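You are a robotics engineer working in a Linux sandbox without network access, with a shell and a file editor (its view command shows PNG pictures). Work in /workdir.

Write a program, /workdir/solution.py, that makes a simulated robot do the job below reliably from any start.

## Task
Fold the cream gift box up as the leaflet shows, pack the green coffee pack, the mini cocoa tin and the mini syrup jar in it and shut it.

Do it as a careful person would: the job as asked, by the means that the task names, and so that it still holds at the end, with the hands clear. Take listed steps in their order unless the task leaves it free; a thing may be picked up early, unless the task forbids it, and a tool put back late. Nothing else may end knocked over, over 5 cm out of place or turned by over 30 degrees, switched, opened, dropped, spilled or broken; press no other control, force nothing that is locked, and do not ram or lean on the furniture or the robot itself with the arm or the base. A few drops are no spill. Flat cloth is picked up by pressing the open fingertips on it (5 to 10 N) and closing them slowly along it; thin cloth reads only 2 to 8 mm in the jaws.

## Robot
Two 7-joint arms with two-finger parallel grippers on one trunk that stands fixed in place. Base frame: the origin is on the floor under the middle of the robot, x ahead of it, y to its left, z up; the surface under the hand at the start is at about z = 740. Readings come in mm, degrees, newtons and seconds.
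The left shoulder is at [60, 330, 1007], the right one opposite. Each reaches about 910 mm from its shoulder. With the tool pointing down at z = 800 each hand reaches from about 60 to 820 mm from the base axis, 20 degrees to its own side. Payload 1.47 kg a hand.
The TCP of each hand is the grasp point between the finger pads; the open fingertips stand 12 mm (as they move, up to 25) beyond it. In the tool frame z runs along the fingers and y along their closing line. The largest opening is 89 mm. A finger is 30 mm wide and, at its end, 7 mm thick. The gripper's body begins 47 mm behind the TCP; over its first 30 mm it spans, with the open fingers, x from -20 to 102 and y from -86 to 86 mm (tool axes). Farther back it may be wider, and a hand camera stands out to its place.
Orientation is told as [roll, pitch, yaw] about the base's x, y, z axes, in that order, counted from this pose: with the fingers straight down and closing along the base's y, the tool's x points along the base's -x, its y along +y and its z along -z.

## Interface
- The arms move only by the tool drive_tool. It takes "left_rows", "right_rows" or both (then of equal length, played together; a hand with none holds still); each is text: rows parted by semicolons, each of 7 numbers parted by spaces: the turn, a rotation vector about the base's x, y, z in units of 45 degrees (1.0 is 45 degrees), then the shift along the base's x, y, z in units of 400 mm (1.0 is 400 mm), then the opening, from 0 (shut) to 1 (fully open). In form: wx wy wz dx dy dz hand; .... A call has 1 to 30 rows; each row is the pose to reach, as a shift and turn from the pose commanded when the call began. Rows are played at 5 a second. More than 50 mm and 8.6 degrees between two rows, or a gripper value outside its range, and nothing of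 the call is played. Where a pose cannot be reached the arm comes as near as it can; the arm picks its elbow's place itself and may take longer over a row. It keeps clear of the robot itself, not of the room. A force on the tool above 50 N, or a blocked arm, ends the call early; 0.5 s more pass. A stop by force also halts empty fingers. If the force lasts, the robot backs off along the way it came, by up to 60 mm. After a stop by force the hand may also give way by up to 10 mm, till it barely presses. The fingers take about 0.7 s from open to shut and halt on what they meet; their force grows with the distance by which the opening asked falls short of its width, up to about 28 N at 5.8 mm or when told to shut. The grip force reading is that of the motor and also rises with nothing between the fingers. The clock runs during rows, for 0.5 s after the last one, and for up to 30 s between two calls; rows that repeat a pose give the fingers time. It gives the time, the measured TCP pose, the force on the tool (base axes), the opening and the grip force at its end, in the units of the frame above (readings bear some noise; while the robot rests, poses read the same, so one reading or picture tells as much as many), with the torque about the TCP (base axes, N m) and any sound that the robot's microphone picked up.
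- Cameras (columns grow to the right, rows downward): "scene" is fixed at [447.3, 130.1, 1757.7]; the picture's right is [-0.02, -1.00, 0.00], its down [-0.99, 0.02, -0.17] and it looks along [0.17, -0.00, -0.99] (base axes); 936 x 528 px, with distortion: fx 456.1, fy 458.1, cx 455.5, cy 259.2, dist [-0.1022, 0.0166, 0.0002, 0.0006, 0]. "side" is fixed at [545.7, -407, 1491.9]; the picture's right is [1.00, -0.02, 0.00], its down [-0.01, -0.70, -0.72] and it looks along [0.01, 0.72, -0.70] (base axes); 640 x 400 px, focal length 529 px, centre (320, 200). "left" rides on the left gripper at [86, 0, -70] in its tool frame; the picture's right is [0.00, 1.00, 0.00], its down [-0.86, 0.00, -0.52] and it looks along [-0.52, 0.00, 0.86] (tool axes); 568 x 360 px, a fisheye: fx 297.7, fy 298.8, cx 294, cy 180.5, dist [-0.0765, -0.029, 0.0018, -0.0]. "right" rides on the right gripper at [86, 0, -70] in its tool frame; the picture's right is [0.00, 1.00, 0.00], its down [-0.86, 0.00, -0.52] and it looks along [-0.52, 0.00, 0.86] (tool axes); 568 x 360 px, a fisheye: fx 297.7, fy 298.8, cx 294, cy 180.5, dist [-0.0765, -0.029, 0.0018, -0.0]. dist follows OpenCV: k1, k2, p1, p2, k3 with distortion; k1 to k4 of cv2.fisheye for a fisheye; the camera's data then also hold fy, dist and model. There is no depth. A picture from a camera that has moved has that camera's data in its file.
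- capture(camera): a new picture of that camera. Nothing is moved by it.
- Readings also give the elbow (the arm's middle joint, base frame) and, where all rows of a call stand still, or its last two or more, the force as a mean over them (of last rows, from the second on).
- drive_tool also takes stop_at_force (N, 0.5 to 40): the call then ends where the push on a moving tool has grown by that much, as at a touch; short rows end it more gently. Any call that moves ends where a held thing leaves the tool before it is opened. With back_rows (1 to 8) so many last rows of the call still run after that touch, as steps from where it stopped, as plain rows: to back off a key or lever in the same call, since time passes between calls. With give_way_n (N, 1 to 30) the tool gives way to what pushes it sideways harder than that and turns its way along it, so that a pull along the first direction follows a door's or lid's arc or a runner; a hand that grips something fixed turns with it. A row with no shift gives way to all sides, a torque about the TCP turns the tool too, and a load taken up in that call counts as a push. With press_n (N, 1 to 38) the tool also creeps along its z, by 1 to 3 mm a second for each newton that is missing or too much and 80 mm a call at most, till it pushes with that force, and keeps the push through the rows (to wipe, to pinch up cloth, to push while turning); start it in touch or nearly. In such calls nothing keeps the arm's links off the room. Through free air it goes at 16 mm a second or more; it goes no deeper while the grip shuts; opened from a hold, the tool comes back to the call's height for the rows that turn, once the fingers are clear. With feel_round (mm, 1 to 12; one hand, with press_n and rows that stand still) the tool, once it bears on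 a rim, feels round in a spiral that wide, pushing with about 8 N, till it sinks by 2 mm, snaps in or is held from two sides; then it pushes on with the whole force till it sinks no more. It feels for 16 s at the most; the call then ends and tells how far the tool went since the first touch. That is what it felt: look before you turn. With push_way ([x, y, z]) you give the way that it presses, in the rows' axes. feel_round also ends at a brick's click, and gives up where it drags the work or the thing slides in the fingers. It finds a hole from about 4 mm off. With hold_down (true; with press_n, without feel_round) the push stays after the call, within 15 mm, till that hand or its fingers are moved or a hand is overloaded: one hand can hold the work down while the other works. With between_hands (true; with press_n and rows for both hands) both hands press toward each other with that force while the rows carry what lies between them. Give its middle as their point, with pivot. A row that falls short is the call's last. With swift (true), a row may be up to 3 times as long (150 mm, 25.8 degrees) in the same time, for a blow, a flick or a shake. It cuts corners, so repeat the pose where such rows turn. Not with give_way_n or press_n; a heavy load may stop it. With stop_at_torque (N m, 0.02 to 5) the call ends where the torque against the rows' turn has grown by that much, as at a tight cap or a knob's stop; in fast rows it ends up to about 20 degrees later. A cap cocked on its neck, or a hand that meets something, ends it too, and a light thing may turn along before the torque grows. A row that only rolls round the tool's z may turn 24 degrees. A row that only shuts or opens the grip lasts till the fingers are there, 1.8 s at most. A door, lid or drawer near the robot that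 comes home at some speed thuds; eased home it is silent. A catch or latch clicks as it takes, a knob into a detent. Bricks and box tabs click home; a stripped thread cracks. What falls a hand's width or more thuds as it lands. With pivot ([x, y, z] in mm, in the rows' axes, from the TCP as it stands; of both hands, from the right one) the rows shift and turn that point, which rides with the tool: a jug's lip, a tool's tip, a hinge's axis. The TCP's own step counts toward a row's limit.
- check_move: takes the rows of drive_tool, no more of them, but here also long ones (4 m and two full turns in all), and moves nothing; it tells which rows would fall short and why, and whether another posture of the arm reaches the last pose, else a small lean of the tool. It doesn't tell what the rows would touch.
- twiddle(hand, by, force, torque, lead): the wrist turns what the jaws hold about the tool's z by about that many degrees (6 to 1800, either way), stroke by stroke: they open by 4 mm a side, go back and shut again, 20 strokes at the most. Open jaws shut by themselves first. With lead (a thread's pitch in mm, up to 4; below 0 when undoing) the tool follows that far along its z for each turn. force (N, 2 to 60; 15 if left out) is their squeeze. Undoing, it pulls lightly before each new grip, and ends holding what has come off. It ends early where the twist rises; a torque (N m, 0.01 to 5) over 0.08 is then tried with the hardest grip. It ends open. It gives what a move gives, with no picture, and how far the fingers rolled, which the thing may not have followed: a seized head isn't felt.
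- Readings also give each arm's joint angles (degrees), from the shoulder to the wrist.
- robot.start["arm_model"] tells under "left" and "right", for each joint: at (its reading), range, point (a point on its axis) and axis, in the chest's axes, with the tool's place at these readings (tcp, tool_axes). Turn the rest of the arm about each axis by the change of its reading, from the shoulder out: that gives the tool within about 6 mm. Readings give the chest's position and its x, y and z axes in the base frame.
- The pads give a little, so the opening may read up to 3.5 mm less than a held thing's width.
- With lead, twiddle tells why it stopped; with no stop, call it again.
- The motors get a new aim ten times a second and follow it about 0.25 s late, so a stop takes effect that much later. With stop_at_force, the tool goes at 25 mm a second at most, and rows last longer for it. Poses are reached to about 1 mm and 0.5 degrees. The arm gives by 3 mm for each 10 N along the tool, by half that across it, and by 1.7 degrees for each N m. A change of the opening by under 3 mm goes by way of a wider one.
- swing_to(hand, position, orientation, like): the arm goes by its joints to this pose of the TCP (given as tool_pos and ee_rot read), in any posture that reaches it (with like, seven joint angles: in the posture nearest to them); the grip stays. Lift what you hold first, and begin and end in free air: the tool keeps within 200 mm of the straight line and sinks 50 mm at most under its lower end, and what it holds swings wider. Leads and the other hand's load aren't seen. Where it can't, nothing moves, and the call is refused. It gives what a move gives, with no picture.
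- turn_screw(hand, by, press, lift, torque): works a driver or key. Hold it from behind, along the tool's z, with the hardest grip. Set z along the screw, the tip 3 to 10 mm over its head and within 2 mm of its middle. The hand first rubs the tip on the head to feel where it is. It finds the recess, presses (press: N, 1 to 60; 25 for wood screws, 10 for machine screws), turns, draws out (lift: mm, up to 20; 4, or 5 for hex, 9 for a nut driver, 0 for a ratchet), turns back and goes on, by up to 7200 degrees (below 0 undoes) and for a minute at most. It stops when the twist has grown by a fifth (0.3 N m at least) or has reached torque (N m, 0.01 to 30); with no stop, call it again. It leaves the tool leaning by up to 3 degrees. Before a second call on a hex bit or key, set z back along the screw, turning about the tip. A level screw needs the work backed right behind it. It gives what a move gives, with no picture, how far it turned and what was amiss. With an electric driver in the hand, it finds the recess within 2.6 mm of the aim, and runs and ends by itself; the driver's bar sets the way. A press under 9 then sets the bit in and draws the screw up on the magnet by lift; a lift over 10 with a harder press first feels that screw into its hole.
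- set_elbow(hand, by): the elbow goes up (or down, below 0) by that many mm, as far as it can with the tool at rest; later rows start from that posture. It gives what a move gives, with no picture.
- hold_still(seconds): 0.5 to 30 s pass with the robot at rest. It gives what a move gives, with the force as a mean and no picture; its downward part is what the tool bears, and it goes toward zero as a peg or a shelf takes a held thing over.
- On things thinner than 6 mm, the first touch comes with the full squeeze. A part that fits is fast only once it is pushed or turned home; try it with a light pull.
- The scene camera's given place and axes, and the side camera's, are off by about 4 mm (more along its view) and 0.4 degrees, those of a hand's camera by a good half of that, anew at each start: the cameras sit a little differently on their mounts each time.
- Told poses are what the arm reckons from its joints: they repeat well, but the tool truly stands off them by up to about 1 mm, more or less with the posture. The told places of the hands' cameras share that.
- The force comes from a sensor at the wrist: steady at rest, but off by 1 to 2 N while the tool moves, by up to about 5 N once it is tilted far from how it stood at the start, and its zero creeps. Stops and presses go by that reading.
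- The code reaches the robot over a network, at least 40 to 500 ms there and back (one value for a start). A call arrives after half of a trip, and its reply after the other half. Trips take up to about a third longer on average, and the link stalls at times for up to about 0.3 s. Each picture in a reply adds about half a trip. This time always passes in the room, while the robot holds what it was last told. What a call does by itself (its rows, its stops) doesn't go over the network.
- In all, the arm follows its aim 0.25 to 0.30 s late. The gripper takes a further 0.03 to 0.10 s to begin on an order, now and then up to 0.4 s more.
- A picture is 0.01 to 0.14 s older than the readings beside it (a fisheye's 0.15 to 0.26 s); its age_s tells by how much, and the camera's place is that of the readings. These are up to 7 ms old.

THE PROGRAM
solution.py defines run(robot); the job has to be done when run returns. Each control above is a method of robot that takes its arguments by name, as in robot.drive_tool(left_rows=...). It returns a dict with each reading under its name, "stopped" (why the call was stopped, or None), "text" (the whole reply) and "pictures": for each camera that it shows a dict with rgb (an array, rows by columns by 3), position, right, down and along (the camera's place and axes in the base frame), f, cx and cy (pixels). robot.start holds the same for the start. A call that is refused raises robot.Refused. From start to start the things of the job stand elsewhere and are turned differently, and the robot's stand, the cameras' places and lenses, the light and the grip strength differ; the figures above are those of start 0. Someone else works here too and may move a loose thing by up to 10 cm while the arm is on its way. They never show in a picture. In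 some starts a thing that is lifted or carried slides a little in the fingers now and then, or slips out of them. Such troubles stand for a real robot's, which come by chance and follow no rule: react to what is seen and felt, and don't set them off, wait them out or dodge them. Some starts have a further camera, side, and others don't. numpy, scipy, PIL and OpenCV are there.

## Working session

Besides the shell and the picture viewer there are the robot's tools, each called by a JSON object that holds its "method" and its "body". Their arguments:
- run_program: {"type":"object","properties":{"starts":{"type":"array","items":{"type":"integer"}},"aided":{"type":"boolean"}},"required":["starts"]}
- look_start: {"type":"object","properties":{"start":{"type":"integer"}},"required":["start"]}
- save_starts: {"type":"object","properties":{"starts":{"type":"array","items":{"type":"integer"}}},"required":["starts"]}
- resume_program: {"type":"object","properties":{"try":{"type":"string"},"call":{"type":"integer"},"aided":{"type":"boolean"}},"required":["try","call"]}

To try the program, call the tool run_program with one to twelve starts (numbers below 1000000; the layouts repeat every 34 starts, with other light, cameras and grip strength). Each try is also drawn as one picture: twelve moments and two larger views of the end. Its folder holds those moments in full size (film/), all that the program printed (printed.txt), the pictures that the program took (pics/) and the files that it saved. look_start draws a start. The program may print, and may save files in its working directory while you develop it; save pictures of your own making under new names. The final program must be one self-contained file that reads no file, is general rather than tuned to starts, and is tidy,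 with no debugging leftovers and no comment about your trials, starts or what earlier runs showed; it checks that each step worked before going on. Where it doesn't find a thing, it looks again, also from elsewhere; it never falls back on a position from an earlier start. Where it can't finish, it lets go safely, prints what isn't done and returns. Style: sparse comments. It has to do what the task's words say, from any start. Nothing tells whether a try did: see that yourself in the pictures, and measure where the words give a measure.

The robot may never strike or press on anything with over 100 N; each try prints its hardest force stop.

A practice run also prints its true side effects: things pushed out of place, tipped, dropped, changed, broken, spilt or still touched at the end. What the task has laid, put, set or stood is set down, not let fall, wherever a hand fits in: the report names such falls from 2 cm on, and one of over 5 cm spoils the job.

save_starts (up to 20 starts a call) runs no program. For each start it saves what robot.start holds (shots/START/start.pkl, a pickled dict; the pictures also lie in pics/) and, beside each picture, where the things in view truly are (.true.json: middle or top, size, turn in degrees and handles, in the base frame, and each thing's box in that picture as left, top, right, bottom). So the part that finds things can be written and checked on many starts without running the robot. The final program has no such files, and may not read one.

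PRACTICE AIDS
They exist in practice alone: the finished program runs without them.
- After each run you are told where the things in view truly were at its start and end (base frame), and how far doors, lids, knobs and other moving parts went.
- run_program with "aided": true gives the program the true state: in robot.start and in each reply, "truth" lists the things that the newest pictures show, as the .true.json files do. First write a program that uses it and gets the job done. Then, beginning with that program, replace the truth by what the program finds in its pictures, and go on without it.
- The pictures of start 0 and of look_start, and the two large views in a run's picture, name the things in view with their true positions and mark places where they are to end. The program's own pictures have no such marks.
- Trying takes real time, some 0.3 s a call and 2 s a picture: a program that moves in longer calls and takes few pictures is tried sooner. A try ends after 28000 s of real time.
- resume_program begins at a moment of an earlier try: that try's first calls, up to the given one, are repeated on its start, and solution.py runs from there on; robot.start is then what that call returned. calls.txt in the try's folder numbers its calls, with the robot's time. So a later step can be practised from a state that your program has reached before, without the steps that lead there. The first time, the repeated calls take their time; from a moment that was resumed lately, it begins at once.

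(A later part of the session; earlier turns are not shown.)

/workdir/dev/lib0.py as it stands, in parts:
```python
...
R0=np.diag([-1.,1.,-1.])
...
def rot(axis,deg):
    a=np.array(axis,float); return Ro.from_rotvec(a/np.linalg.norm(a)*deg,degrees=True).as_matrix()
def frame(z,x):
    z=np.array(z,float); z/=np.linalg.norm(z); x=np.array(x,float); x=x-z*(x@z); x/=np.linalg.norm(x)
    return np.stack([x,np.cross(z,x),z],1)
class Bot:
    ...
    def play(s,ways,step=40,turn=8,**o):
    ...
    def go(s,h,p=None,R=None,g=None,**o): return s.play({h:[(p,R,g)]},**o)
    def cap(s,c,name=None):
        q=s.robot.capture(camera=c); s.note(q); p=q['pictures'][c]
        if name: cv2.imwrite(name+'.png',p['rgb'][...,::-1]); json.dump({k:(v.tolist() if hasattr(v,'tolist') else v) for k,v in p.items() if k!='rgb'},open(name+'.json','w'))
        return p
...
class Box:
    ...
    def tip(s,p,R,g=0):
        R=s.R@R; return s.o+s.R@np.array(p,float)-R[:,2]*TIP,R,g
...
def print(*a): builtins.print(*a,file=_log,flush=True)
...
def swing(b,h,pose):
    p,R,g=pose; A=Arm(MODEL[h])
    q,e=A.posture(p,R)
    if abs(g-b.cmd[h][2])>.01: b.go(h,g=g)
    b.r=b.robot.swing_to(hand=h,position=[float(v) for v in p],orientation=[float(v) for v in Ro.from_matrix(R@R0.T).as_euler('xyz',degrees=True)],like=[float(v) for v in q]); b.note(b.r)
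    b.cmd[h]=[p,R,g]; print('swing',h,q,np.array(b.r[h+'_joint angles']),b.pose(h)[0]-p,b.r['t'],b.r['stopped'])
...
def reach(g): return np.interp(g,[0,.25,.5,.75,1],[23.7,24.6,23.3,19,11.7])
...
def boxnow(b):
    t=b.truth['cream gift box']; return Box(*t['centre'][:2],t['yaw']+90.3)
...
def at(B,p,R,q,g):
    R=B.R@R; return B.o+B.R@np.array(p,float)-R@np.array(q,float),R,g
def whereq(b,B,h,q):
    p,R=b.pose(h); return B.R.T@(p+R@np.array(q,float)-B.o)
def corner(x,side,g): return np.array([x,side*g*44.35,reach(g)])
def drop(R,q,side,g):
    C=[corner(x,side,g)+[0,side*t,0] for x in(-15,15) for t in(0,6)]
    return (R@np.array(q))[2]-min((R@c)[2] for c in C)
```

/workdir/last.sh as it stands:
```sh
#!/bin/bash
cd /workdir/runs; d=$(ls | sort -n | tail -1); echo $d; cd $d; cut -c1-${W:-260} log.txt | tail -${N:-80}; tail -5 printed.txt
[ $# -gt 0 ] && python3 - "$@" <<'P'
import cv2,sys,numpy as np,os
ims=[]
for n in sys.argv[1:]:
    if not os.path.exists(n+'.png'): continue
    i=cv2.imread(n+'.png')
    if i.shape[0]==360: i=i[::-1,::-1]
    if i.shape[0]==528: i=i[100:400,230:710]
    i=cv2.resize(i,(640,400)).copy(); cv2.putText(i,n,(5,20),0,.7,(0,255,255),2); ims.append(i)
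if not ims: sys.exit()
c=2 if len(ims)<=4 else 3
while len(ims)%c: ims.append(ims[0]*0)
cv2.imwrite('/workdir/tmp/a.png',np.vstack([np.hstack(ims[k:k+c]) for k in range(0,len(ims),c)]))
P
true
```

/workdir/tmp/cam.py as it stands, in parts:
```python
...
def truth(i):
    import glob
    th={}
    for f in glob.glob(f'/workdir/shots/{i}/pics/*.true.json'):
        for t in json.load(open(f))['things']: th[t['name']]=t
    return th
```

{"method": "run_program", "body": {"starts": [0], "aided": true}}

```text
start 0: the program ran to its end; ended at 29 s after 20 calls; force stops 0; side effects: gift is still touched; picture: runs/017_start0/film.png
truly, at the start (base frame, mm): cream gift box middle [500.0, 100.0, 741.0], turned -89.0 degrees; green coffee pack middle [675.0, 408.0, 756.0], turned -120.0 degrees; cream gift box inside top [504.0, 100.0, 743.0], turned -89.0 degrees; mini cocoa tin middle [722.0, 264.0, 758.0], turned 23.0 degrees; mini syrup jar middle [490.0, 388.0, 760.0], turned 74.0 degrees; cream gift box right front ear middle [428.0, -14.0, 741.0], turned to -0.0 degrees (shut 90.0, open 0.0); cream gift box right outer wall middle [503.0, -19.0, 741.0], turned to -0.0 degrees (shut 90.0, open 0.0); cream gift box front wall middle [424.0, 98.0, 741.0], turned to 0.0 degrees (shut 90.0, open 0.0); cream gift box right wall top middle [504.0, -48.0, 741.0], turned to -0.0 degrees (shut 90.0, open 0.0); cream gift box right inner wall middle [505.0, -76.0, 741.0], turned to 0.0 degrees (shut 90.0, open 0.0); cream gift box right back ear middle [579.0, -10.0, 741.0], turned to 0.0 degrees (shut 90.0, open 0.0); cream gift box back wall middle [577.0, 102.0, 741.0], turned to -0.0 degrees (shut 90.0, open 0.0); cream gift box left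 front ear middle [422.0, 210.0, 741.0], turned to -0.0 degrees (shut 90.0, open 0.0); cream gift box left outer wall middle [497.0, 219.0, 741.0], turned to -0.0 degrees (shut 90.0, open 0.0); cream gift box right lid wing middle [656.0, 3.0, 741.0], turned to 0.0 degrees (shut 90.0, open 0.0); cream gift box lid middle [653.0, 104.0, 741.0], turned to -0.0 degrees (shut 90.0, open 0.0)
truly, at the end (base frame, mm): cream gift box middle [502.0, 100.0, 741.0], turned -89.0 degrees; green coffee pack middle [675.0, 408.0, 756.0], turned -120.0 degrees; cream gift box inside top [506.0, 100.0, 743.0], turned -89.0 degrees; mini cocoa tin middle [722.0, 264.0, 758.0], turned 23.0 degrees; mini syrup jar middle [490.0, 388.0, 760.0], turned 74.0 degrees; cream gift box front wall middle [425.0, 98.0, 741.0], turned to 0.0 degrees (shut 90.0, open 0.0); cream gift box left outer wall middle [499.0, 219.0, 741.0], turned to 0.0 degrees (shut 90.0, open 0.0); cream gift box back wall middle [579.0, 101.0, 741.0], turned to 0.0 degrees (shut 90.0, open 0.0); cream gift box right front ear middle [429.0, -14.0, 742.0], turned to 0.0 degrees (shut 90.0, open 0.0); cream gift box left back ear middle [575.0, 213.0, 741.0], turned to 0.0 degrees (shut 90.0, open 0.0); cream gift box left wall top middle [498.0, 247.0, 742.0], turned to -0.0 degrees (shut 90.0, open 0.0); cream gift box left front ear middle [424.0, 210.0, 742.0], turned to 0.0 degrees (shut 90.0, open 0.0); cream gift box right outer wall middle [504.0, -19.0, 741.0], turned to 0.0 degrees (shut 90.0, open 0.0); cream gift box left inner wall middle [498.0, 275.0, 742.0], turned to -0.0 degrees (shut 90.0, open 0.0); cream gift box right wall top middle [505.0, -48.0, 742.0], turned to -0.0 degrees (shut 90.0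, open 0.0); cream gift box lid middle [654.0, 103.0, 742.0], turned to -0.0 degrees (shut 90.0, open 0.0)
truly, parts that move: cream gift box right front ear turns from 90 (shut) to 0 (open) degrees: -0 at the start, -0 to -0 on the way, 0 at the end; cream gift box right outer wall turns from 90 (shut) to 0 (open) degrees: -0 at the start, -0 to -0 on the way, 0 at the end; cream gift box front wall turns from 90 (shut) to 0 (open) degrees: 0 at the start, 0 to 0 on the way, 0 at the end; cream gift box right wall top turns from 90 (shut) to 0 (open) degrees: -0 at the start, -0 to -0 on the way, -0 at the end; cream gift box right inner wall turns from 90 (shut) to 0 (open) degrees: 0 at the start, 0 to 0 on the way, 0 at the end; cream gift box right back ear turns from 90 (shut) to 0 (open) degrees: 0 at the start, 0 to 0 on the way, 0 at the end; cream gift box back wall turns from 90 (shut) to 0 (open) degrees: -0 at the start, -0 to -0 on the way, 0 at the end; cream gift box left front ear turns from 90 (shut) to 0 (open) degrees: -0 at the start, -0 to -0 on the way, 0 at the end
```

```bash
cd /workdir; ./last.sh a b c d
```

```text
017_start0
swing right [ 50.8  20.4  -1.8 116.9  -4.8  39.4 149.4] [ 52.6  20.4  -3.8 116.9  -3.6  39.4 148.4] [0.4 0.1 0.4] 7.4 None
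swing left [ -2.3  12.5  14.2 129.6  50.5  41.9  78. ] [ -2.3  12.5  14.2 129.6  50.5  41.8  78.1] [ 0.1 -0.1  0.2] 11.0 None
   ! stopped in row 3 (left hand): the force on the tool changed by as much {}
hold t 14.7 l [11.5 30.3 12.9] F [-8.8  2.3 25.4] {} [501.0, 100.0, 741.0] -89.0 0
   ! stopped in row 8 (right hand): the force on the tool changed by as muc {}
touch 1.3967990150890728 0.8817373438428433 [-0.3, 0.2, 0.6]
   ! stopped in row 4 (right hand): the force on the tool changed by as muc {}
edge [-108.2  -14.6    1.9] [0.1, 0.2, 0.2]
load [-107.3  -15.3    1.3] [-111.4  -45.     0.9] F [-0.9, 0.1, 2.0] [-8.4, 2.0, 25.1] 0.0 [501.0, 100.0, 741.0] -89.0
roll [-105.8  -15.8    8.9] [-109.2  -44.6    1.3] F [0.1, 0.7, 1.4] [-8.4, 2.0, 25.1] 0.0 [501.0, 100.0, 741.0] -89.0
flat [-105.9  -16.1    8.3] [-105.4  -45.2    1.2] F [-0.6, -0.2, 1.1] [-8.4, 2.1, 25.3] 0.0 [502.0, 100.0, 741.0] -89.0
lean [-109.1  -15.8    8.2] [-103.2  -44.7    2.8] F [-1.0, 0.0, 2.5] [-8.0, 1.9, 24.7] 0.0 [502.0, 100.0, 741.0] -89.0
under [-97.1 -14.9   5.4] [-97.1 -44.9   5.5] F [-1.7, -0.9, 3.2] [-7.6, 1.5, 24.0] 0.0 [502.0, 100.0, 741.0] -89.0
push [-82.5 -14.8   8.6] [-82.5 -44.8   8.7] F [-0.5, -0.6, -0.7] [-7.6, 1.7, 24.5] 0.0 [502.0, 100.0, 741.0] -89.0
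```

View /workdir/tmp/a.png

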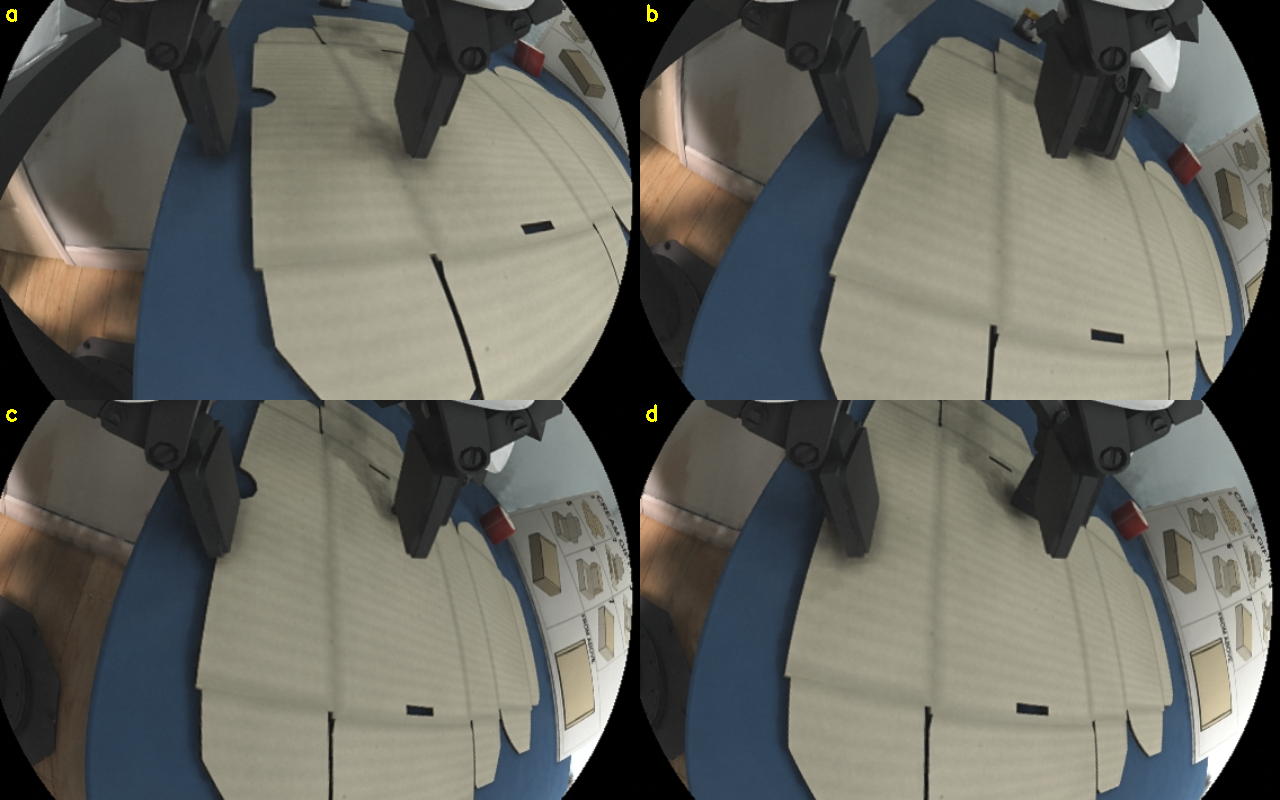

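```bash
cd /workdir; cat >> dev/lib0.py <<'E'
def F(b,h): return np.array(b.r[h+'_force'],float)
def feel(b,h,d,force,far,step=1.,f0=None):
    d=np.array(d,float); f0=F(b,h) if f0 is None else f0; gone=0
    while gone<far:
        f=-(F(b,h)-f0)@d
        if f>=force: return f
        s=step if f<1 else float(np.clip((force-f)/4+.15,.3,3)); gone+=s
        b.go(h,b.cmd[h][0]+d*s)
    return None
def hold2(b,B,h,uv,R,n=20,g=0):
    q=np.array([0,0,reach(g)]); z=2.6+max((R@np.array([x,y,0]))[2] for x in(-15,15) for y in(-6,6))
    b.play({h:[at(B,[*uv,z+3],R,q,g)]}); f0=F(b,h)
    feel(b,h,-Z,4,8,1.5)
    for k in range(6):
        f=F(b,h)-f0
        if abs(f[2]-n)<3 and np.hypot(*f[:2])<2.5: break
        b.go(h,b.cmd[h][0]+[f[0]/5,f[1]/5,np.clip((f[2]-n)/4,-3,3)]); print('   hold',f)
    print('held',whereq(b,B,h,q),F(b,h)-f0,b.r['t'])
E
cat dev/lib0.py - > solution.py <<'E'
def run(robot):
    b=Bot(robot); B=boxnow(b)
    Rv=frame(-Z,-Y); side=int(np.sign(-(Rv[:,1]@X))); g=.7
    def ori(lean,yaw,roll): return rot(Y,-lean)@rot(Z,yaw)@rot(X,roll)@Rv
    c1=corner(-15,side,g); c2=corner(15,side,g)   # c1 is the left corner
    R=ori(4,-8,0)
    swing(b,'right',at(B,[-112,-15,60],R,c1,g))
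    RL=rot(X,-35)@rot(Z,-90)@R0
    swing(b,'left',B.tip([10,30,80],RL,0))
    hold2(b,B,'left',(10,30),RL,25)
    b.play({'right':[at(B,[-106,-15,4],R,c1,g)]}); f0=F(b,'right')
    feel(b,'right',-Z,1.2,8,.8); b.go('right',b.cmd['right'][0]+Z*.5)
    def cm(q): return B.R.T@(b.cmd['right'][0]+b.cmd['right'][1]@q-B.o)
    z=cm(c1)[2]; print('touch',z,drop(R,c1,side,g),b.r['right_force']); z0=z-drop(R,c1,side,g)
    feel(b,'right',B.R@X,6,12,1,f0)
    u=cm(c1)[0]
    def rep(t): print(t,b.r['t'],whereq(b,B,'right',c1),whereq(b,B,'right',c2),'F',b.r['right_force'],b.r['left_force'],b.truth['front wall']['now'],b.truth['cream gift box']['centre'],b.truth['cream gift box']['yaw'])
    rep('load')
    w=[]
    for k in(.25,.5,.75,1):
        R=ori(4,-8,14*k); w.append(at(B,[u+1.*k,-15,z0+drop(R,c1,side,g)],R,c1,g))
    b.play({'right':w}); rep('roll'); b.cap('right','a')
    R=ori(4,0,14); b.play({'right':[at(B,[u+1,-15,z0+drop(R,c1,side,g)],R,c1,g)]},turn=3); rep('flat')
    w=[]
    for k in(.25,.5,.75,1):
        R=ori(4+20*k,6*k,14); w.append(at(B,[u+1.5+2*k,-44,z0+drop(R,c2,side,g)],R,c2,g))
    b.play({'right':w}); rep('lean'); b.cap('right','b')
    R=ori(35,0,0); b.play({'right':[at(B,[u+10,-44,z0+.5+drop(R,c2,side,g)],R,c2,g)]},turn=4); rep('under'); b.cap('right','c')
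    b.play({'right':[at(B,[u+25,-44,10],R,c2,g)]},step=4); rep('push'); b.cap('right','d')
E
```

```text
(no output)
```

{"method": "run_program", "body": {"starts": [0], "aided": true}}

```text
start 0: the program ran to its end; ended at 42 s after 41 calls; force stops 0; side effects: gift is still touched; picture: runs/018_start0/film.png
truly, at the start (base frame, mm): cream gift box middle [500.0, 100.0, 741.0], turned -89.0 degrees; green coffee pack middle [675.0, 408.0, 756.0], turned -120.0 degrees; cream gift box inside top [504.0, 100.0, 743.0], turned -89.0 degrees; mini cocoa tin middle [722.0, 264.0, 758.0], turned 23.0 degrees; mini syrup jar middle [490.0, 388.0, 760.0], turned 74.0 degrees; cream gift box right front ear middle [428.0, -14.0, 741.0], turned to -0.0 degrees (shut 90.0, open 0.0); cream gift box right outer wall middle [503.0, -19.0, 741.0], turned to -0.0 degrees (shut 90.0, open 0.0); cream gift box front wall middle [424.0, 98.0, 741.0], turned to 0.0 degrees (shut 90.0, open 0.0); cream gift box right wall top middle [504.0, -48.0, 741.0], turned to -0.0 degrees (shut 90.0, open 0.0); cream gift box right inner wall middle [505.0, -76.0, 741.0], turned to 0.0 degrees (shut 90.0, open 0.0); cream gift box right back ear middle [579.0, -10.0, 741.0], turned to 0.0 degrees (shut 90.0, open 0.0); cream gift box back wall middle [577.0, 102.0, 741.0], turned to -0.0 degrees (shut 90.0, open 0.0); cream gift box left front ear middle [422.0, 210.0, 741.0], turned to -0.0 degrees (shut 90.0, open 0.0); cream gift box left outer wall middle [497.0, 219.0, 741.0], turned to -0.0 degrees (shut 90.0, open 0.0); cream gift box right lid wing middle [656.0, 3.0, 741.0], turned to 0.0 degrees (shut 90.0, open 0.0); cream gift box lid middle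 [653.0, 104.0, 741.0], turned to -0.0 degrees (shut 90.0, open 0.0)
truly, at the end (base frame, mm): cream gift box middle [501.0, 100.0, 741.0], turned -89.0 degrees; green coffee pack middle [675.0, 408.0, 756.0], turned -120.0 degrees; cream gift box inside top [505.0, 100.0, 743.0], turned -89.0 degrees; mini cocoa tin middle [722.0, 264.0, 758.0], turned 23.0 degrees; mini syrup jar middle [490.0, 388.0, 760.0], turned 74.0 degrees; cream gift box front wall middle [424.0, 98.0, 741.0], turned to 0.0 degrees (shut 90.0, open 0.0); cream gift box left outer wall middle [498.0, 219.0, 741.0], turned to 0.0 degrees (shut 90.0, open 0.0); cream gift box back wall middle [578.0, 102.0, 741.0], turned to 0.0 degrees (shut 90.0, open 0.0); cream gift box right front ear middle [428.0, -14.0, 742.0], turned to 0.0 degrees (shut 90.0, open 0.0); cream gift box left back ear middle [574.0, 214.0, 741.0], turned to 0.0 degrees (shut 90.0, open 0.0); cream gift box left wall top middle [498.0, 247.0, 742.0], turned to -0.0 degrees (shut 90.0, open 0.0); cream gift box left front ear middle [423.0, 210.0, 741.0], turned to 0.0 degrees (shut 90.0, open 0.0); cream gift box right outer wall middle [504.0, -19.0, 741.0], turned to 0.0 degrees (shut 90.0, open 0.0); cream gift box left inner wall middle [497.0, 275.0, 742.0], turned to -0.0 degrees (shut 90.0, open 0.0); cream gift box right wall top middle [505.0, -48.0, 742.0], turned to -0.0 degrees (shut 90.0, open 0.0); cream gift box lid middle [654.0, 103.0, 742.0], turned to -0.0 degrees (shut 90.0, open 0.0)
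truly, parts that move: cream gift box right front ear turns from 90 (shut) to 0 (open) degrees: -0 at the start, -0 to -0 on the way, 0 at the end; cream gift box right outer wall turns from 90 (shut) to 0 (open) degrees: -0 at the start, -0 to -0 on the way, 0 at the end; cream gift box front wall turns from 90 (shut) to 0 (open) degrees: 0 at the start, 0 to 0 on the way, 0 at the end; cream gift box right wall top turns from 90 (shut) to 0 (open) degrees: -0 at the start, -0 to -0 on the way, -0 at the end; cream gift box right inner wall turns from 90 (shut) to 0 (open) degrees: 0 at the start, 0 to 0 on the way, 0 at the end; cream gift box right back ear turns from 90 (shut) to 0 (open) degrees: 0 at the start, 0 to 0 on the way, 0 at the end; cream gift box back wall turns from 90 (shut) to 0 (open) degrees: -0 at the start, -0 to -0 on the way, 0 at the end; cream gift box left front ear turns from 90 (shut) to 0 (open) degrees: -0 at the start, -0 to -0 on the way, 0 at the end
```

```bash
cd /workdir; ./last.sh a b c d
```

```text
018_start0
swing right [ 50.1  20.8  -1.4 116.2  -3.8  40.4 148.3] [ 50.1  20.9  -1.4 116.1  -3.8  40.4 148.1] [0.1 0.2 0.1] 7.3 None
swing left [ -2.   12.5  13.9 129.6  50.5  41.9  62.9] [ -2.3  12.6  14.2 129.5  50.3  41.9  63.3] [-0.  -0.5 -0. ] 11.0 None
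   hold [-1.9  0.6  5. ]
   hold [-2.8  0.9 10.6]
   hold [-4.5  0.4 15.3]
   hold [-5.6  0.8 21.5]
   hold [-4.7  0.6 22.9]
   hold [-2.9  0.2 21.9]
held [10.6 29.6 13.4] [-1.8  0.  23.1] 19.2
touch 1.300000000000182 0.7057123941111811 [0.0, 0.0, 0.4]
load 34.5 [-92.9 -14.4   4. ] [-97.1 -44.1   3.7] F [-2.3, 0.2, 4.4] [-2.1, -0.5, 23.1] 0.0 [501.0, 100.0, 741.0] -89.0
roll 35.9 [-90.8 -14.2  11.2] [-94.4 -43.1   3.8] F [-0.6, 0.7, 2.7] [-2.2, -0.2, 23.2] 0.0 [501.0, 100.0, 741.0] -89.0
flat 37.4 [-92.2 -14.6  10.7] [-91.7 -43.7   3.4] F [-2.2, 0.5, 4.8] [-1.7, -0.7, 22.4] 0.0 [501.0, 100.0, 741.0] -89.0
lean 38.8 [-94.3 -15.2  10.4] [-88.5 -44.1   5. ] F [-0.6, -0.1, 3.7] [-2.6, 0.1, 23.7] 0.0 [501.0, 100.0, 741.0] -89.0
under 40.5 [-82.1 -14.9   5.4] [-82.1 -44.9   5.4] F [-0.9, -0.6, 2.4] [-1.3, -1.2, 22.3] 0.0 [501.0, 100.0, 741.0] -89.0
push 42.1 [-67.5 -13.8  10.3] [-67.4 -43.8  10.3] F [-0.3, 0.0, 0.0] [-2.2, -0.4, 23.3] 0.0 [501.0, 100.0, 741.0] -89.0
```

```bash
cd /workdir/runs/018_start0; sed -n 14,36p calls.txt | cut -c1-250; python3 -c "
import cv2
i=cv2.imread('../016_start0/a.png')[::-1,::-1]
j=cv2.imread('../016_start0/c.png')[::-1,::-1]
a=cv2.resize(i[20:160,190:390],None,fx=5,fy=5,interpolation=cv2.INTER_CUBIC)
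b=cv2.resize(j[20:160,240:340],None,fx=5,fy=5,interpolation=cv2.INTER_CUBIC)
import numpy as np
o=np.hstack([a,b]); o=(255*(o/255.)**.55).astype('uint8'); cv2.imwrite('/workdir/tmp/a.png',o)"
```

```text
14 19.2 s drive_tool
15 20.2 s drive_tool
16 21.0 s drive_tool
17 21.8 s drive_tool
18 22.6 s drive_tool
19 23.4 s drive_tool
20 24.2 s drive_tool
21 25.0 s drive_tool
22 25.8 s drive_tool
23 26.6 s drive_tool
24 27.4 s drive_tool
25 28.2 s drive_tool
26 29.7 s drive_tool
27 30.5 s drive_tool
28 31.3 s drive_tool
29 32.1 s drive_tool
30 32.9 s drive_tool
31 33.7 s drive_tool
32 34.5 s drive_tool
33 35.9 s drive_tool
34 36.0 s capture
35 37.4 s drive_tool
36 38.8 s drive_tool
```

View /workdir/tmp/a.png

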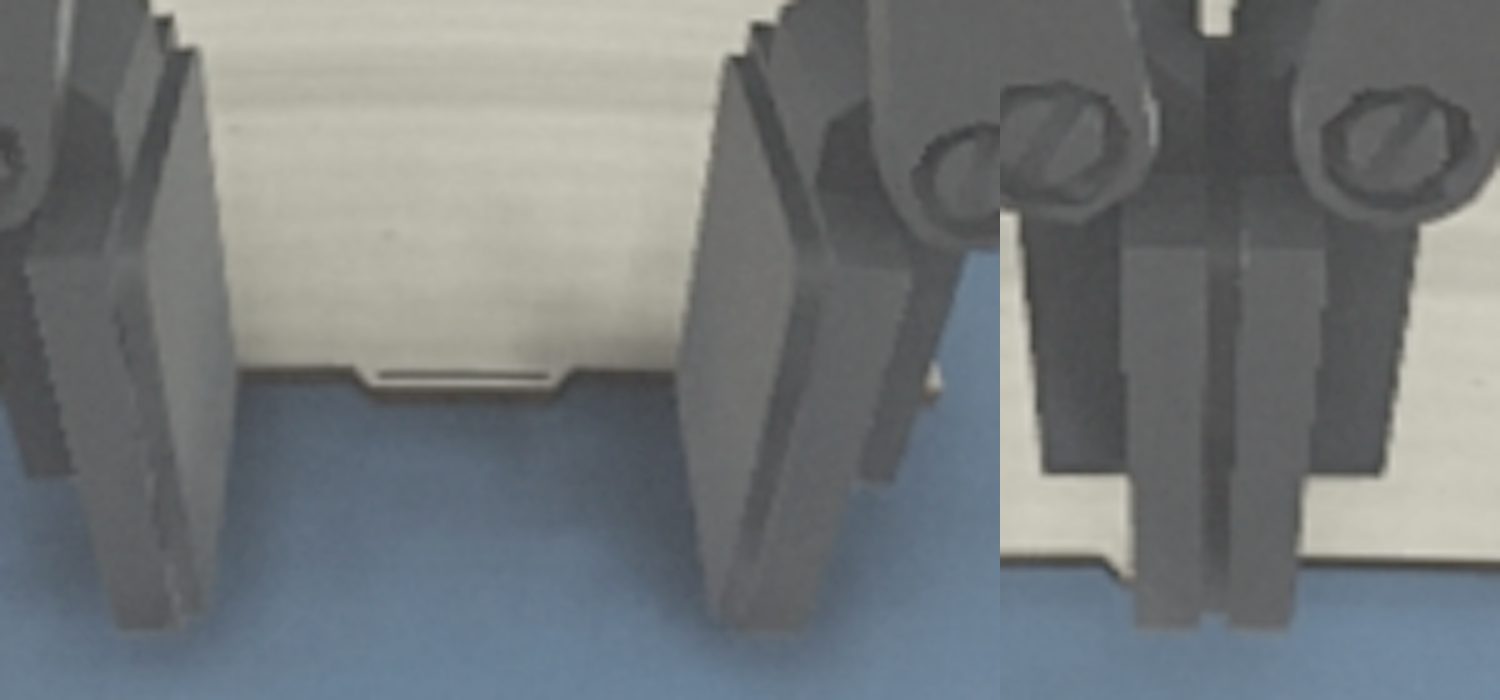

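```bash
cd /workdir
cat >> dev/lib0.py <<'E'
def cm(b,B,h,q): return B.R.T@(b.cmd[h][0]+b.cmd[h][1]@q-B.o)
def under(b,h,Bf,P=6,g=.5,roll=11,rep=lambda t:0):
    # Bf: frame with origin on the table at the edge, x inward
    Rv=frame(-Z,-X); s=g*44.35+3; L=reach(g)
    c1=np.array([-15,s,L]); c2=np.array([-15,-s,L])
    def ori(lean,yaw,r): return rot(Y,-lean)@rot(Z,yaw)@rot(X,r)@Rv
    def dr(R,q): return (R@q)[2]-min((R@np.array([x,y,L]))[2] for x in(-15,15) for y in(-s-3,s+3))
    R=ori(-1.5,-5,-.7)
    b.play({h:[at(Bf,[-6,s,25],R,c1,g),at(Bf,[-6,s,2.5],R,c1,g)]}); f0=F(b,h)
    feel(b,h,-Z,1.2,8,.8); b.go(h,b.cmd[h][0]+Z*.4)
    z=cm(b,Bf,h,c1)[2]; z0=z-dr(R,c1); print('touch',z,z0,F(b,h)-f0)
    b.play({h:[at(Bf,[-3,s,z],R,c1,g)]})
    for k in range(12):
        f=Bf.R.T@(F(b,h)-f0); print('   ',whereq(b,Bf,h,c1),f)
        if -f[0]>P: break
        b.go(h,b.cmd[h][0]+Bf.R@X*(1 if f[0]>-2 else .7))
    u=cm(b,Bf,h,c1)[0]
    def rp(t): print(t,b.r['t'],whereq(b,Bf,h,c1),whereq(b,Bf,h,c2),'F',Bf.R.T@(F(b,h)-f0),{k:v['now'] for k,v in b.truth.items() if 'now' in v and abs(v['now'])>1},b.truth['cream gift box']['centre'],b.truth['cream gift box']['yaw']); rep(t)
    w=[]
    for k in(.25,.5,.75,1):
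        R=ori(-1.5,-5,roll*k); w.append(at(Bf,[u+1.*k,s,z0+.5+dr(R,c1)],R,c1,g))
    b.play({h:w}); rp('roll')
    R=ori(0,0,roll); w=[at(Bf,[u+1,s,z0+.5+dr(R,c1)],R,c1,g)]
    for k in(.33,.67,1):
        R=ori(15*k,9*k,roll); w.append(at(Bf,[u+1+2*k,-s,z0+.5+dr(R,c2)],R,c2,g))
    b.play({h:w},turn=3); rp('lean')
    R=ori(30,9,0); b.play({h:[at(Bf,[u+8,-s,z0+1+dr(R,c2)],R,c2,g)]},turn=4); rp('under')
E
cat dev/lib0.py - > solution.py <<'E'
def sub(B,u,v,yaw):
    p=B.o+B.R@[u,v,0]; return Box(p[0],p[1],np.degrees(np.arctan2(B.R[1,0],B.R[0,0]))+yaw)
def run(robot):
    b=Bot(robot); B=boxnow(b)
    Bf=sub(B,-102,-42,0)
    b.play({'right':[Bf.tip([-30,0,80],R0,.5)]})
    RL=rot(X,-35)@rot(Z,-90)@R0
    swing(b,'left',B.tip([10,30,80],RL,0))
    hold2(b,B,'left',(10,30),RL,25)
    under(b,'right',Bf,rep=lambda t:b.cap('right',t))
E
```

```text
(no output)
```

{"method": "run_program", "body": {"starts": [0], "aided": true}}

```text
start 0: the program ran to its end; ended at 32 s after 34 calls; force stops 0; side effects: gift is still touched; picture: runs/019_start0/film.png
truly, at the start (base frame, mm): cream gift box middle [500.0, 100.0, 741.0], turned -89.0 degrees; green coffee pack middle [675.0, 408.0, 756.0], turned -120.0 degrees; cream gift box inside top [504.0, 100.0, 743.0], turned -89.0 degrees; mini cocoa tin middle [722.0, 264.0, 758.0], turned 23.0 degrees; mini syrup jar middle [490.0, 388.0, 760.0], turned 74.0 degrees; cream gift box right front ear middle [428.0, -14.0, 741.0], turned to -0.0 degrees (shut 90.0, open 0.0); cream gift box right outer wall middle [503.0, -19.0, 741.0], turned to -0.0 degrees (shut 90.0, open 0.0); cream gift box front wall middle [424.0, 98.0, 741.0], turned to 0.0 degrees (shut 90.0, open 0.0); cream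 gift box right wall top middle [504.0, -48.0, 741.0], turned to -0.0 degrees (shut 90.0, open 0.0); cream gift box right inner wall middle [505.0, -76.0, 741.0], turned to 0.0 degrees (shut 90.0, open 0.0); cream gift box right back ear middle [579.0, -10.0, 741.0], turned to 0.0 degrees (shut 90.0, open 0.0); cream gift box back wall middle [577.0, 102.0, 741.0], turned to -0.0 degrees (shut 90.0, open 0.0); cream gift box left front ear middle [422.0, 210.0, 741.0], turned to -0.0 degrees (shut 90.0, open 0.0); cream gift box left outer wall middle [497.0, 219.0, 741.0], turned to -0.0 degrees (shut 90.0, open 0.0); cream gift box right lid wing middle [656.0, 3.0, 741.0], turned to 0.0 degrees (shut 90.0, open 0.0); cream gift box lid middle [653.0, 104.0, 741.0], turned to -0.0 degrees (shut 90.0, open 0.0)
truly, at the end (base frame, mm): cream gift box middle [502.0, 100.0, 741.0], turned -88.0 degrees; green coffee pack middle [675.0, 408.0, 756.0], turned -120.0 degrees; cream gift box inside top [506.0, 100.0, 743.0], turned -88.0 degrees; mini cocoa tin middle [722.0, 264.0, 758.0], turned 23.0 degrees; mini syrup jar middle [490.0, 388.0, 760.0], turned 74.0 degrees; cream gift box front wall middle [425.0, 97.0, 742.0], turned to 0.4 degrees (shut 90.0, open 0.0); cream gift box left outer wall middle [498.0, 219.0, 741.0], turned to 0.0 degrees (shut 90.0, open 0.0); cream gift box back wall middle [579.0, 103.0, 741.0], turned to 0.0 degrees (shut 90.0, open 0.0); cream gift box right front ear middle [430.0, -15.0, 742.0], turned to -0.0 degrees (shut 90.0, open 0.0); cream gift box left back ear middle [573.0, 215.0, 742.0], turned to 0.0 degrees (shut 90.0, open 0.0); cream gift box left wall top middle [497.0, 248.0, 742.0], turned to -0.0 degrees (shut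 90.0, open 0.0); cream gift box left front ear middle [422.0, 209.0, 742.0], turned to 0.0 degrees (shut 90.0, open 0.0); cream gift box left inner wall middle [496.0, 276.0, 742.0], turned to -0.0 degrees (shut 90.0, open 0.0); cream gift box right outer wall middle [506.0, -19.0, 741.0], turned to 0.0 degrees (shut 90.0, open 0.0); cream gift box lid middle [654.0, 105.0, 742.0], turned to -0.0 degrees (shut 90.0, open 0.0); cream gift box left lid wing middle [652.0, 205.0, 742.0], turned to 0.0 degrees (shut 90.0, open 0.0)
truly, parts that move: cream gift box right front ear turns from 90 (shut) to 0 (open) degrees: -0 at the start, -0 to -0 on the way, -0 at the end; cream gift box right outer wall turns from 90 (shut) to 0 (open) degrees: -0 at the start, -0 to -0 on the way, 0 at the end; cream gift box front wall turns from 90 (shut) to 0 (open) degrees: 0 at the start, 0 to 0.9 on the way, 0.4 at the end; cream gift box right wall top turns from 90 (shut) to 0 (open) degrees: -0 at the start, -0 to -0 on the way, -0 at the end; cream gift box right inner wall turns from 90 (shut) to 0 (open) degrees: 0 at the start, 0 to 0 on the way, 0 at the end; cream gift box right back ear turns from 90 (shut) to 0 (open) degrees: 0 at the start, 0 to 0 on the way, 0 at the end; cream gift box back wall turns from 90 (shut) to 0 (open) degrees: -0 at the start, -0 to -0 on the way, 0 at the end; cream gift box left front ear turns from 90 (shut) to 0 (open) degrees: -0 at the start, -0 to -0 on the way, 0 at the end
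```

```bash
cd /workdir; ./last.sh roll lean under
```

```text
019_start0
swing left [ -2.   12.5  13.9 129.6  50.5  41.9  62.9] [ -2.7  12.7  14.5 129.4  50.3  42.1  62.9] [ 0.1 -0.5 -0.1] 5.5 None
   hold [-1.5  0.4  5. ]
   hold [-3.3  1.1  9.4]
   hold [-4.3  1.5 15.5]
   hold [-4.3  1.6 19.3]
   hold [-3.9  0.7 22.4]
   hold [-3.9  0.7 22.6]
held [ 9.9 30.3 13.1] [-3.   0.5 23.8] 12.8
touch -1.099999999999909 -1.1434823464394412 [0.5 0.  2. ]
    [-4.9 25.2 -0. ] [-1.9 -0.3  2.8]
    [-3.2 25.7  0.2] [-1.7 -0.4  2.3]
    [-3.2 25.7  0.1] [-1.8 -0.3  2.5]
    [-0.6 25.7  0.1] [-0.9  0.7  1.7]
    [-0.4 25.6 -0. ] [-1.9 -0.1  2.5]
    [-0.3 25.7 -0.1] [-3.3 -0.2  3.1]
    [-0.1 26.   0. ] [-4.7 -0.7  3.5]
    [-0. 26.  0.] [-4.7 -0.2  3.7]
    [-0.  25.8  0. ] [-6.   0.   4.1]
roll 27.6 [ 4.9 24.3 10.1] [  0.5 -24.9   0.6] F [-1.2 -0.6  2.9] {} [501.0, 100.0, 741.0] -88.0
lean 29.9 [-3.  22.7 14.7] [  6.7 -26.2   7.6] F [ 0.6 -0.1 -0.1] {} [502.0, 100.0, 741.0] -88.0
under 31.8 [ 5.2 24.7 15.2] [ 12.2 -25.   19. ] F [-0.1 -0.6 -0.2] {} [502.0, 100.0, 741.0] -88.0
```

```bash
cd /workdir
python3 - <<'E'
s=open('/workdir/dev/lib0.py').read()
s=s[:s.index('def under(')]
s+='''
def sub(B,u,v,yaw):
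    p=B.o+B.R@[u,v,0]; return Box(p[0],p[1],np.degrees(np.arctan2(B.R[1,0],B.R[0,0]))+yaw)
def state(b): 
    t=b.truth['cream gift box']
    return str({k.replace('left ','L').replace('right ','R'):v['now'] for k,v in b.truth.items() if 'now' in v and abs(v['now'])>1})+str([t['centre'],t['yaw'],t['tilt']])
def lift(b,h,Bf,L,P,ths,g=.3,roll=7,rep=lambda t:0):
    # Bf: frame with origin on the table at the edge, x inward
    Rv=frame(-Z,-X); s=g*44.35+3; T=reach(g)
    c1=np.array([-15,s,T]); c2=np.array([-15,-s,T])
    def ori(lean,yaw,r): return rot(Y,-lean)@rot(Z,yaw)@rot(X,r)@Rv
    def dr(R,q): return (R@q)[2]-min((R@np.array([x,y,T]))[2] for x in(-15,15) for y in(-s-3,s+3))
    R=ori(0,-4,-.7)
    b.play({h:[at(Bf,[-6,s,25],R,c1,g),at(Bf,[-6,s,2.5],R,c1,g)]}); f0=F(b,h)
    feel(b,h,-Z,1.,8,.8); b.go(h,b.cmd[h][0]+Z*(.2+(F(b,h)-f0)[2]/3))
    z=cm(b,Bf,h,c1)[2]; z0=z-dr(R,c1); print('touch',z,z0,F(b,h)-f0)
    b.play({h:[at(Bf,[-1,s,z],R,c1,g)]},step=2.5)
    for k in range(12):
        f=Bf.R.T@(F(b,h)-f0); print('   ',whereq(b,Bf,h,c1),f)
        if -f[0]-.4*max(f[2],0)>P: break
        b.go(h,b.cmd[h][0]+Bf.R@X*1.5)
    u=cm(b,Bf,h,c1)[0]; u0=whereq(b,Bf,h,c1)[0]
    def rp(t): print(t,b.r['t'],whereq(b,Bf,h,c1),whereq(b,Bf,h,c2),'F',Bf.R.T@(F(b,h)-f0),state(b)); rep(t)
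    w=[]
    for k in(.33,.67,1):
        R=ori(0,-4,roll*k); w.append(at(Bf,[u+.5*k,s,z0+.3+dr(R,c1)],R,c1,g))
    b.play({h:w}); rp('roll')
    h1=z0+.3+dr(R,c1)
    R=ori(0,0,roll); w=[at(Bf,[u+.5,s,h1],R,c1,g)]
    R=ori(0,6,roll); w.append(at(Bf,[u+.5,-s,z0+.3+dr(R,c2)],R,c2,g))
    b.play({h:w},turn=3); rp('swap')
    for grp in ths:
        w=[]
        for th,e,lean in grp:
            a,l=np.radians([th,lean]); R=ori(lean,6*np.clip(1-th/40,0,1),roll*np.clip(1-th/40,0,1))
            p=np.array([u+.5+L-L*np.cos(a)+e*np.sin(l),-s,z0+L*np.sin(a)-e*np.cos(l)]); p[2]=max(p[2],z0+.3+dr(R,c2))
            w.append(at(Bf,p,R,c2,g))
        b.play({h:w},step=6,turn=5); rp('th%d'%th)
'''
open('/workdir/dev/lib0.py','w').write(s)
E
cat dev/lib0.py - > solution.py <<'E'
def run(robot):
    b=Bot(robot); B=boxnow(b)
    Bf=sub(B,-102,-36,0)
    b.play({'right':[Bf.tip([-30,0,80],R0,.3)]})
    RL=rot(X,-35)@rot(Z,-90)@R0
    swing(b,'left',B.tip([10,10,80],RL,0))
    hold2(b,B,'left',(10,10),RL,30)
    lift(b,'right',Bf,51,7,[[(7,3,4),(10,3,8)],[(15,3,14),(20,4,20)],[(30,6,25),(40,10,25)],[(55,12,25),(70,12,25)]],rep=lambda t:b.cap('right',t) if t in('swap','th20','th70') else 0)
E
```

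```text
(no output)
```

{"method": "run_program", "body": {"starts": [0], "aided": true}}

```text
start 0: the program ran to its end; ended at 34 s after 35 calls; force stops 0; side effects: gift is still touched; gift front is still touched; picture: runs/020_start0/film.png
truly, at the start (base frame, mm): cream gift box middle [500.0, 100.0, 741.0], turned -89.0 degrees; green coffee pack middle [675.0, 408.0, 756.0], turned -120.0 degrees; cream gift box inside top [504.0, 100.0, 743.0], turned -89.0 degrees; mini cocoa tin middle [722.0, 264.0, 758.0], turned 23.0 degrees; mini syrup jar middle [490.0, 388.0, 760.0], turned 74.0 degrees; cream gift box right front ear middle [428.0, -14.0, 741.0], turned to -0.0 degrees (shut 90.0, open 0.0); cream gift box right outer wall middle [503.0, -19.0, 741.0], turned to -0.0 degrees (shut 90.0, open 0.0); cream gift box front wall middle [424.0, 98.0, 741.0], turned to 0.0 degrees (shut 90.0, open 0.0); cream gift box right wall top middle [504.0, -48.0, 741.0], turned to -0.0 degrees (shut 90.0, open 0.0); cream gift box right inner wall middle [505.0, -76.0, 741.0], turned to 0.0 degrees (shut 90.0, open 0.0); cream gift box right back ear middle [579.0, -10.0, 741.0], turned to 0.0 degrees (shut 90.0, open 0.0); cream gift box back wall middle [577.0, 102.0, 741.0], turned to -0.0 degrees (shut 90.0, open 0.0); cream gift box left front ear middle [422.0, 210.0, 741.0], turned to -0.0 degrees (shut 90.0, open 0.0); cream gift box left outer wall middle [497.0, 219.0, 741.0], turned to -0.0 degrees (shut 90.0, open 0.0); cream gift box right lid wing middle [656.0, 3.0, 741.0], turned to 0.0 degrees (shut 90.0, open 0.0); cream gift box lid middle [653.0, 104.0, 741.0], turned to -0.0 degrees (shut 90.0, open 0.0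)
truly, at the end (base frame, mm): cream gift box middle [509.0, 100.0, 741.0], turned -85.0 degrees; green coffee pack middle [675.0, 408.0, 756.0], turned -120.0 degrees; cream gift box inside top [513.0, 100.0, 743.0], turned -85.0 degrees; mini cocoa tin middle [722.0, 264.0, 758.0], turned 23.0 degrees; mini syrup jar middle [490.0, 388.0, 760.0], turned 74.0 degrees; cream gift box front wall middle [447.0, 94.0, 764.0], turned to 64.7 degrees (shut 90.0, open 0.0); cream gift box back wall middle [586.0, 107.0, 742.0], turned to 0.3 degrees (shut 90.0, open 0.0); cream gift box right front ear middle [458.0, -17.0, 763.0], turned to 0.0 degrees (shut 90.0, open 0.0); cream gift box left outer wall middle [499.0, 218.0, 742.0], turned to 0.3 degrees (shut 90.0, open 0.0); cream gift box left front ear middle [438.0, 206.0, 763.0], turned to 0.0 degrees (shut 90.0, open 0.0); cream gift box left back ear middle [575.0, 218.0, 742.0], turned to 0.0 degrees (shut 90.0, open 0.0); cream gift box left wall top middle [496.0, 247.0, 742.0], turned to -0.0 degrees (shut 90.0, open 0.0); cream gift box right outer wall middle [520.0, -19.0, 742.0], turned to 0.4 degrees (shut 90.0, open 0.0); cream gift box lid middle [661.0, 114.0, 742.0], turned to -0.2 degrees (shut 90.0, open 0.0); cream gift box left inner wall middle [494.0, 275.0, 742.0], turned to -0.0 degrees (shut 90.0, open 0.0); cream gift box right back ear middle [595.0, -5.0, 742.0], turned to 0.3 degrees (shut 90.0, open 0.0)
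truly, parts that move: cream gift box right front ear turns from 90 (shut) to 0 (open) degrees: -0 at the start, -0 to -0 on the way, 0 at the end; cream gift box right outer wall turns from 90 (shut) to 0 (open) degrees: -0 at the start, -0 to 0.4 on the way, 0.4 at the end; cream gift box front wall turns from 90 (shut) to 0 (open) degrees: 0 at the start, 0 to 64.7 on the way, 64.7 at the end; cream gift box right wall top turns from 90 (shut) to 0 (open) degrees: -0 at the start, -0 to -0 on the way, -0 at the end; cream gift box right inner wall turns from 90 (shut) to 0 (open) degrees: 0 at the start, 0 to 0 on the way, 0 at the end; cream gift box right back ear turns from 90 (shut) to 0 (open) degrees: 0 at the start, 0 to 0.3 on the way, 0.3 at the end; cream gift box back wall turns from 90 (shut) to 0 (open) degrees: -0 at the start, -0 to 0.3 on the way, 0.3 at the end; cream gift box left front ear turns from 90 (shut) to 0 (open) degrees: -0 at the start, -0 to -0 on the way, 0 at the end
```

```bash
cd /workdir; ./last.sh swap th20 th70
```

```text
020_start0
swing left [  0.1  13.2  14.5 128.9  51.2  40.4  64.6] [  0.5  13.2  14.2 129.   51.4  40.2  64.6] [-0.6 -0.3 -0.5] 5.7 None
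   hold [-1.2  0.5  4.6]
   hold [-3.8  1.5 11.2]
   hold [-4.   1.7 15.3]
   hold [-6.1  1.3 21.6]
   hold [-4.5  0.9 24. ]
   hold [-4.6  1.1 27.5]
held [ 9.8 10.  13.1] [-4.2  1.1 29.1] 13.8
touch 0.03333333333353039 -0.0033176691722083262 [0.3 0.2 1.8]
    [-1.9 17.1  0.5] [-1.7  0.5  2.3]
    [-0.3 16.4  0.7] [-2.1  0.2  2.2]
    [-0.  16.4  0.7] [-3.6 -0.1  3. ]
    [ 0.1 16.6  0.6] [-4.7  0.1  3.3]
    [ 0.4 17.4  0.4] [-7.7 -0.5  4.7]
    [ 0.4 17.4  0.4] [-8.9 -0.3  5.3]
    [ 0.5 17.6  0.3] [-10.2   0.1   5.7]
roll 26.1 [ 1.8 16.5  4.2] [ -0.2 -15.8   0.5] F [-10.1  -1.3   5.4] {'front wall': 3.8}[[502.0, 100.0, 741.0], -88.0, 0]
swap 27.5 [-0.6 15.6  4.2] [  2.8 -16.6   0.3] F [-9.3 -0.3  4.5] {'front wall': 3.9}[[502.0, 100.0, 741.0], -88.0, 0]
th10 28.6 [ 1.  15.8  6.6] [  4.1 -16.6   4. ] F [-8.5 -0.6  1.6] {'front wall': 7.9}[[503.0, 100.0, 741.0], -88.0, 0]
th20 30.0 [ 5.1 15.5 11.7] [  7.4 -17.   10.5] F [-7.1  0.7 -1.7] {'front wall': 14.4}[[504.0, 100.0, 741.0], -87.0, 0]
th40 31.6 [15.5 16.5 19.8] [ 15.9 -16.1  19.9] F [-11.2  -1.4  -0.6] {'front wall': 26.1}[[509.0, 100.0, 741.0], -85.0, 0]
th70 33.4 [43.6 15.  34.6] [ 43.7 -17.6  34.7] F [-5.6 -1.  -0.7] {'front wall': 64.7}[[509.0, 100.0, 741.0], -85.0, 0]
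```

```bash
cd /workdir
cat dev/lib0.py - > solution.py <<'E'
def run(robot):
    b=Bot(robot); b.cap('right'); B=boxnow(b)
    b.play({'right':[(b.cmd['right'][0]+[-30,0,20],None,0)],'left':[(b.cmd['left'][0]+[0,0,25],None,0)]}); print(state(b))
    RL=rot(X,-35)@rot(Z,-90)@R0
    B=boxnow(b)
    hold2(b,B,'left',(30,45),RL,30)
    R=rot(Y,-20)@frame(-Z,-X); q=np.array([-15,0,23.7])
    def P(th,r=42):
        a=np.radians(th); return at(B,[-51.4-r*np.cos(a)-1.3*np.sin(a),-30,1.3+r*np.sin(a)-1.3*np.cos(a)],R,q,0)
    b.play({'right':[at(B,[-110,-30,20],R,q,0)]})
    for ths in([40,60,80,100,110,120],[130,140,150]):
        b.play({'right':[P(t,35) for t in ths]},step=6); print(ths[-1],whereq(b,B,'right',q),F(b,'right'),state(b))
    b.play({'left':[(b.cmd['left'][0]+[0,30,60],None,0)]}); print(state(b))
    R=rot(Y,10)@frame(-Z,-X)
    for t in(160,170,178,184,190,195):
        b.play({'right':[P(t,40)]},step=6); print(t,whereq(b,B,'right',q),F(b,'right'),state(b))
    b.cap('right','a')
    b.play({'right':[P(150,45),P(120,45),P(90,45),P(60,45)]},step=10); b.cap('right','b'); print(state(b))
    B=boxnow(b); hold2(b,B,'left',(30,45),RL,30)
    R=frame(-Z,-X); q=np.array([15,0,23.7])
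    b.play({'right':[at(B,[-100,-30,70],R,q,0),at(B,[-35,-30,70],R,q,0),at(B,[-35,-30,25],R,q,0)]})
    for du in(10,20,30):
        b.play({'right':[at(B,[-51-du,-30,25],R,q,0)]},step=6); print('back',du,F(b,'right'),state(b))
        b.play({'right':[at(B,[-35,-30,25],R,q,0)]},step=10); print('  rest',state(b))
E
```

```text
(no output)
```

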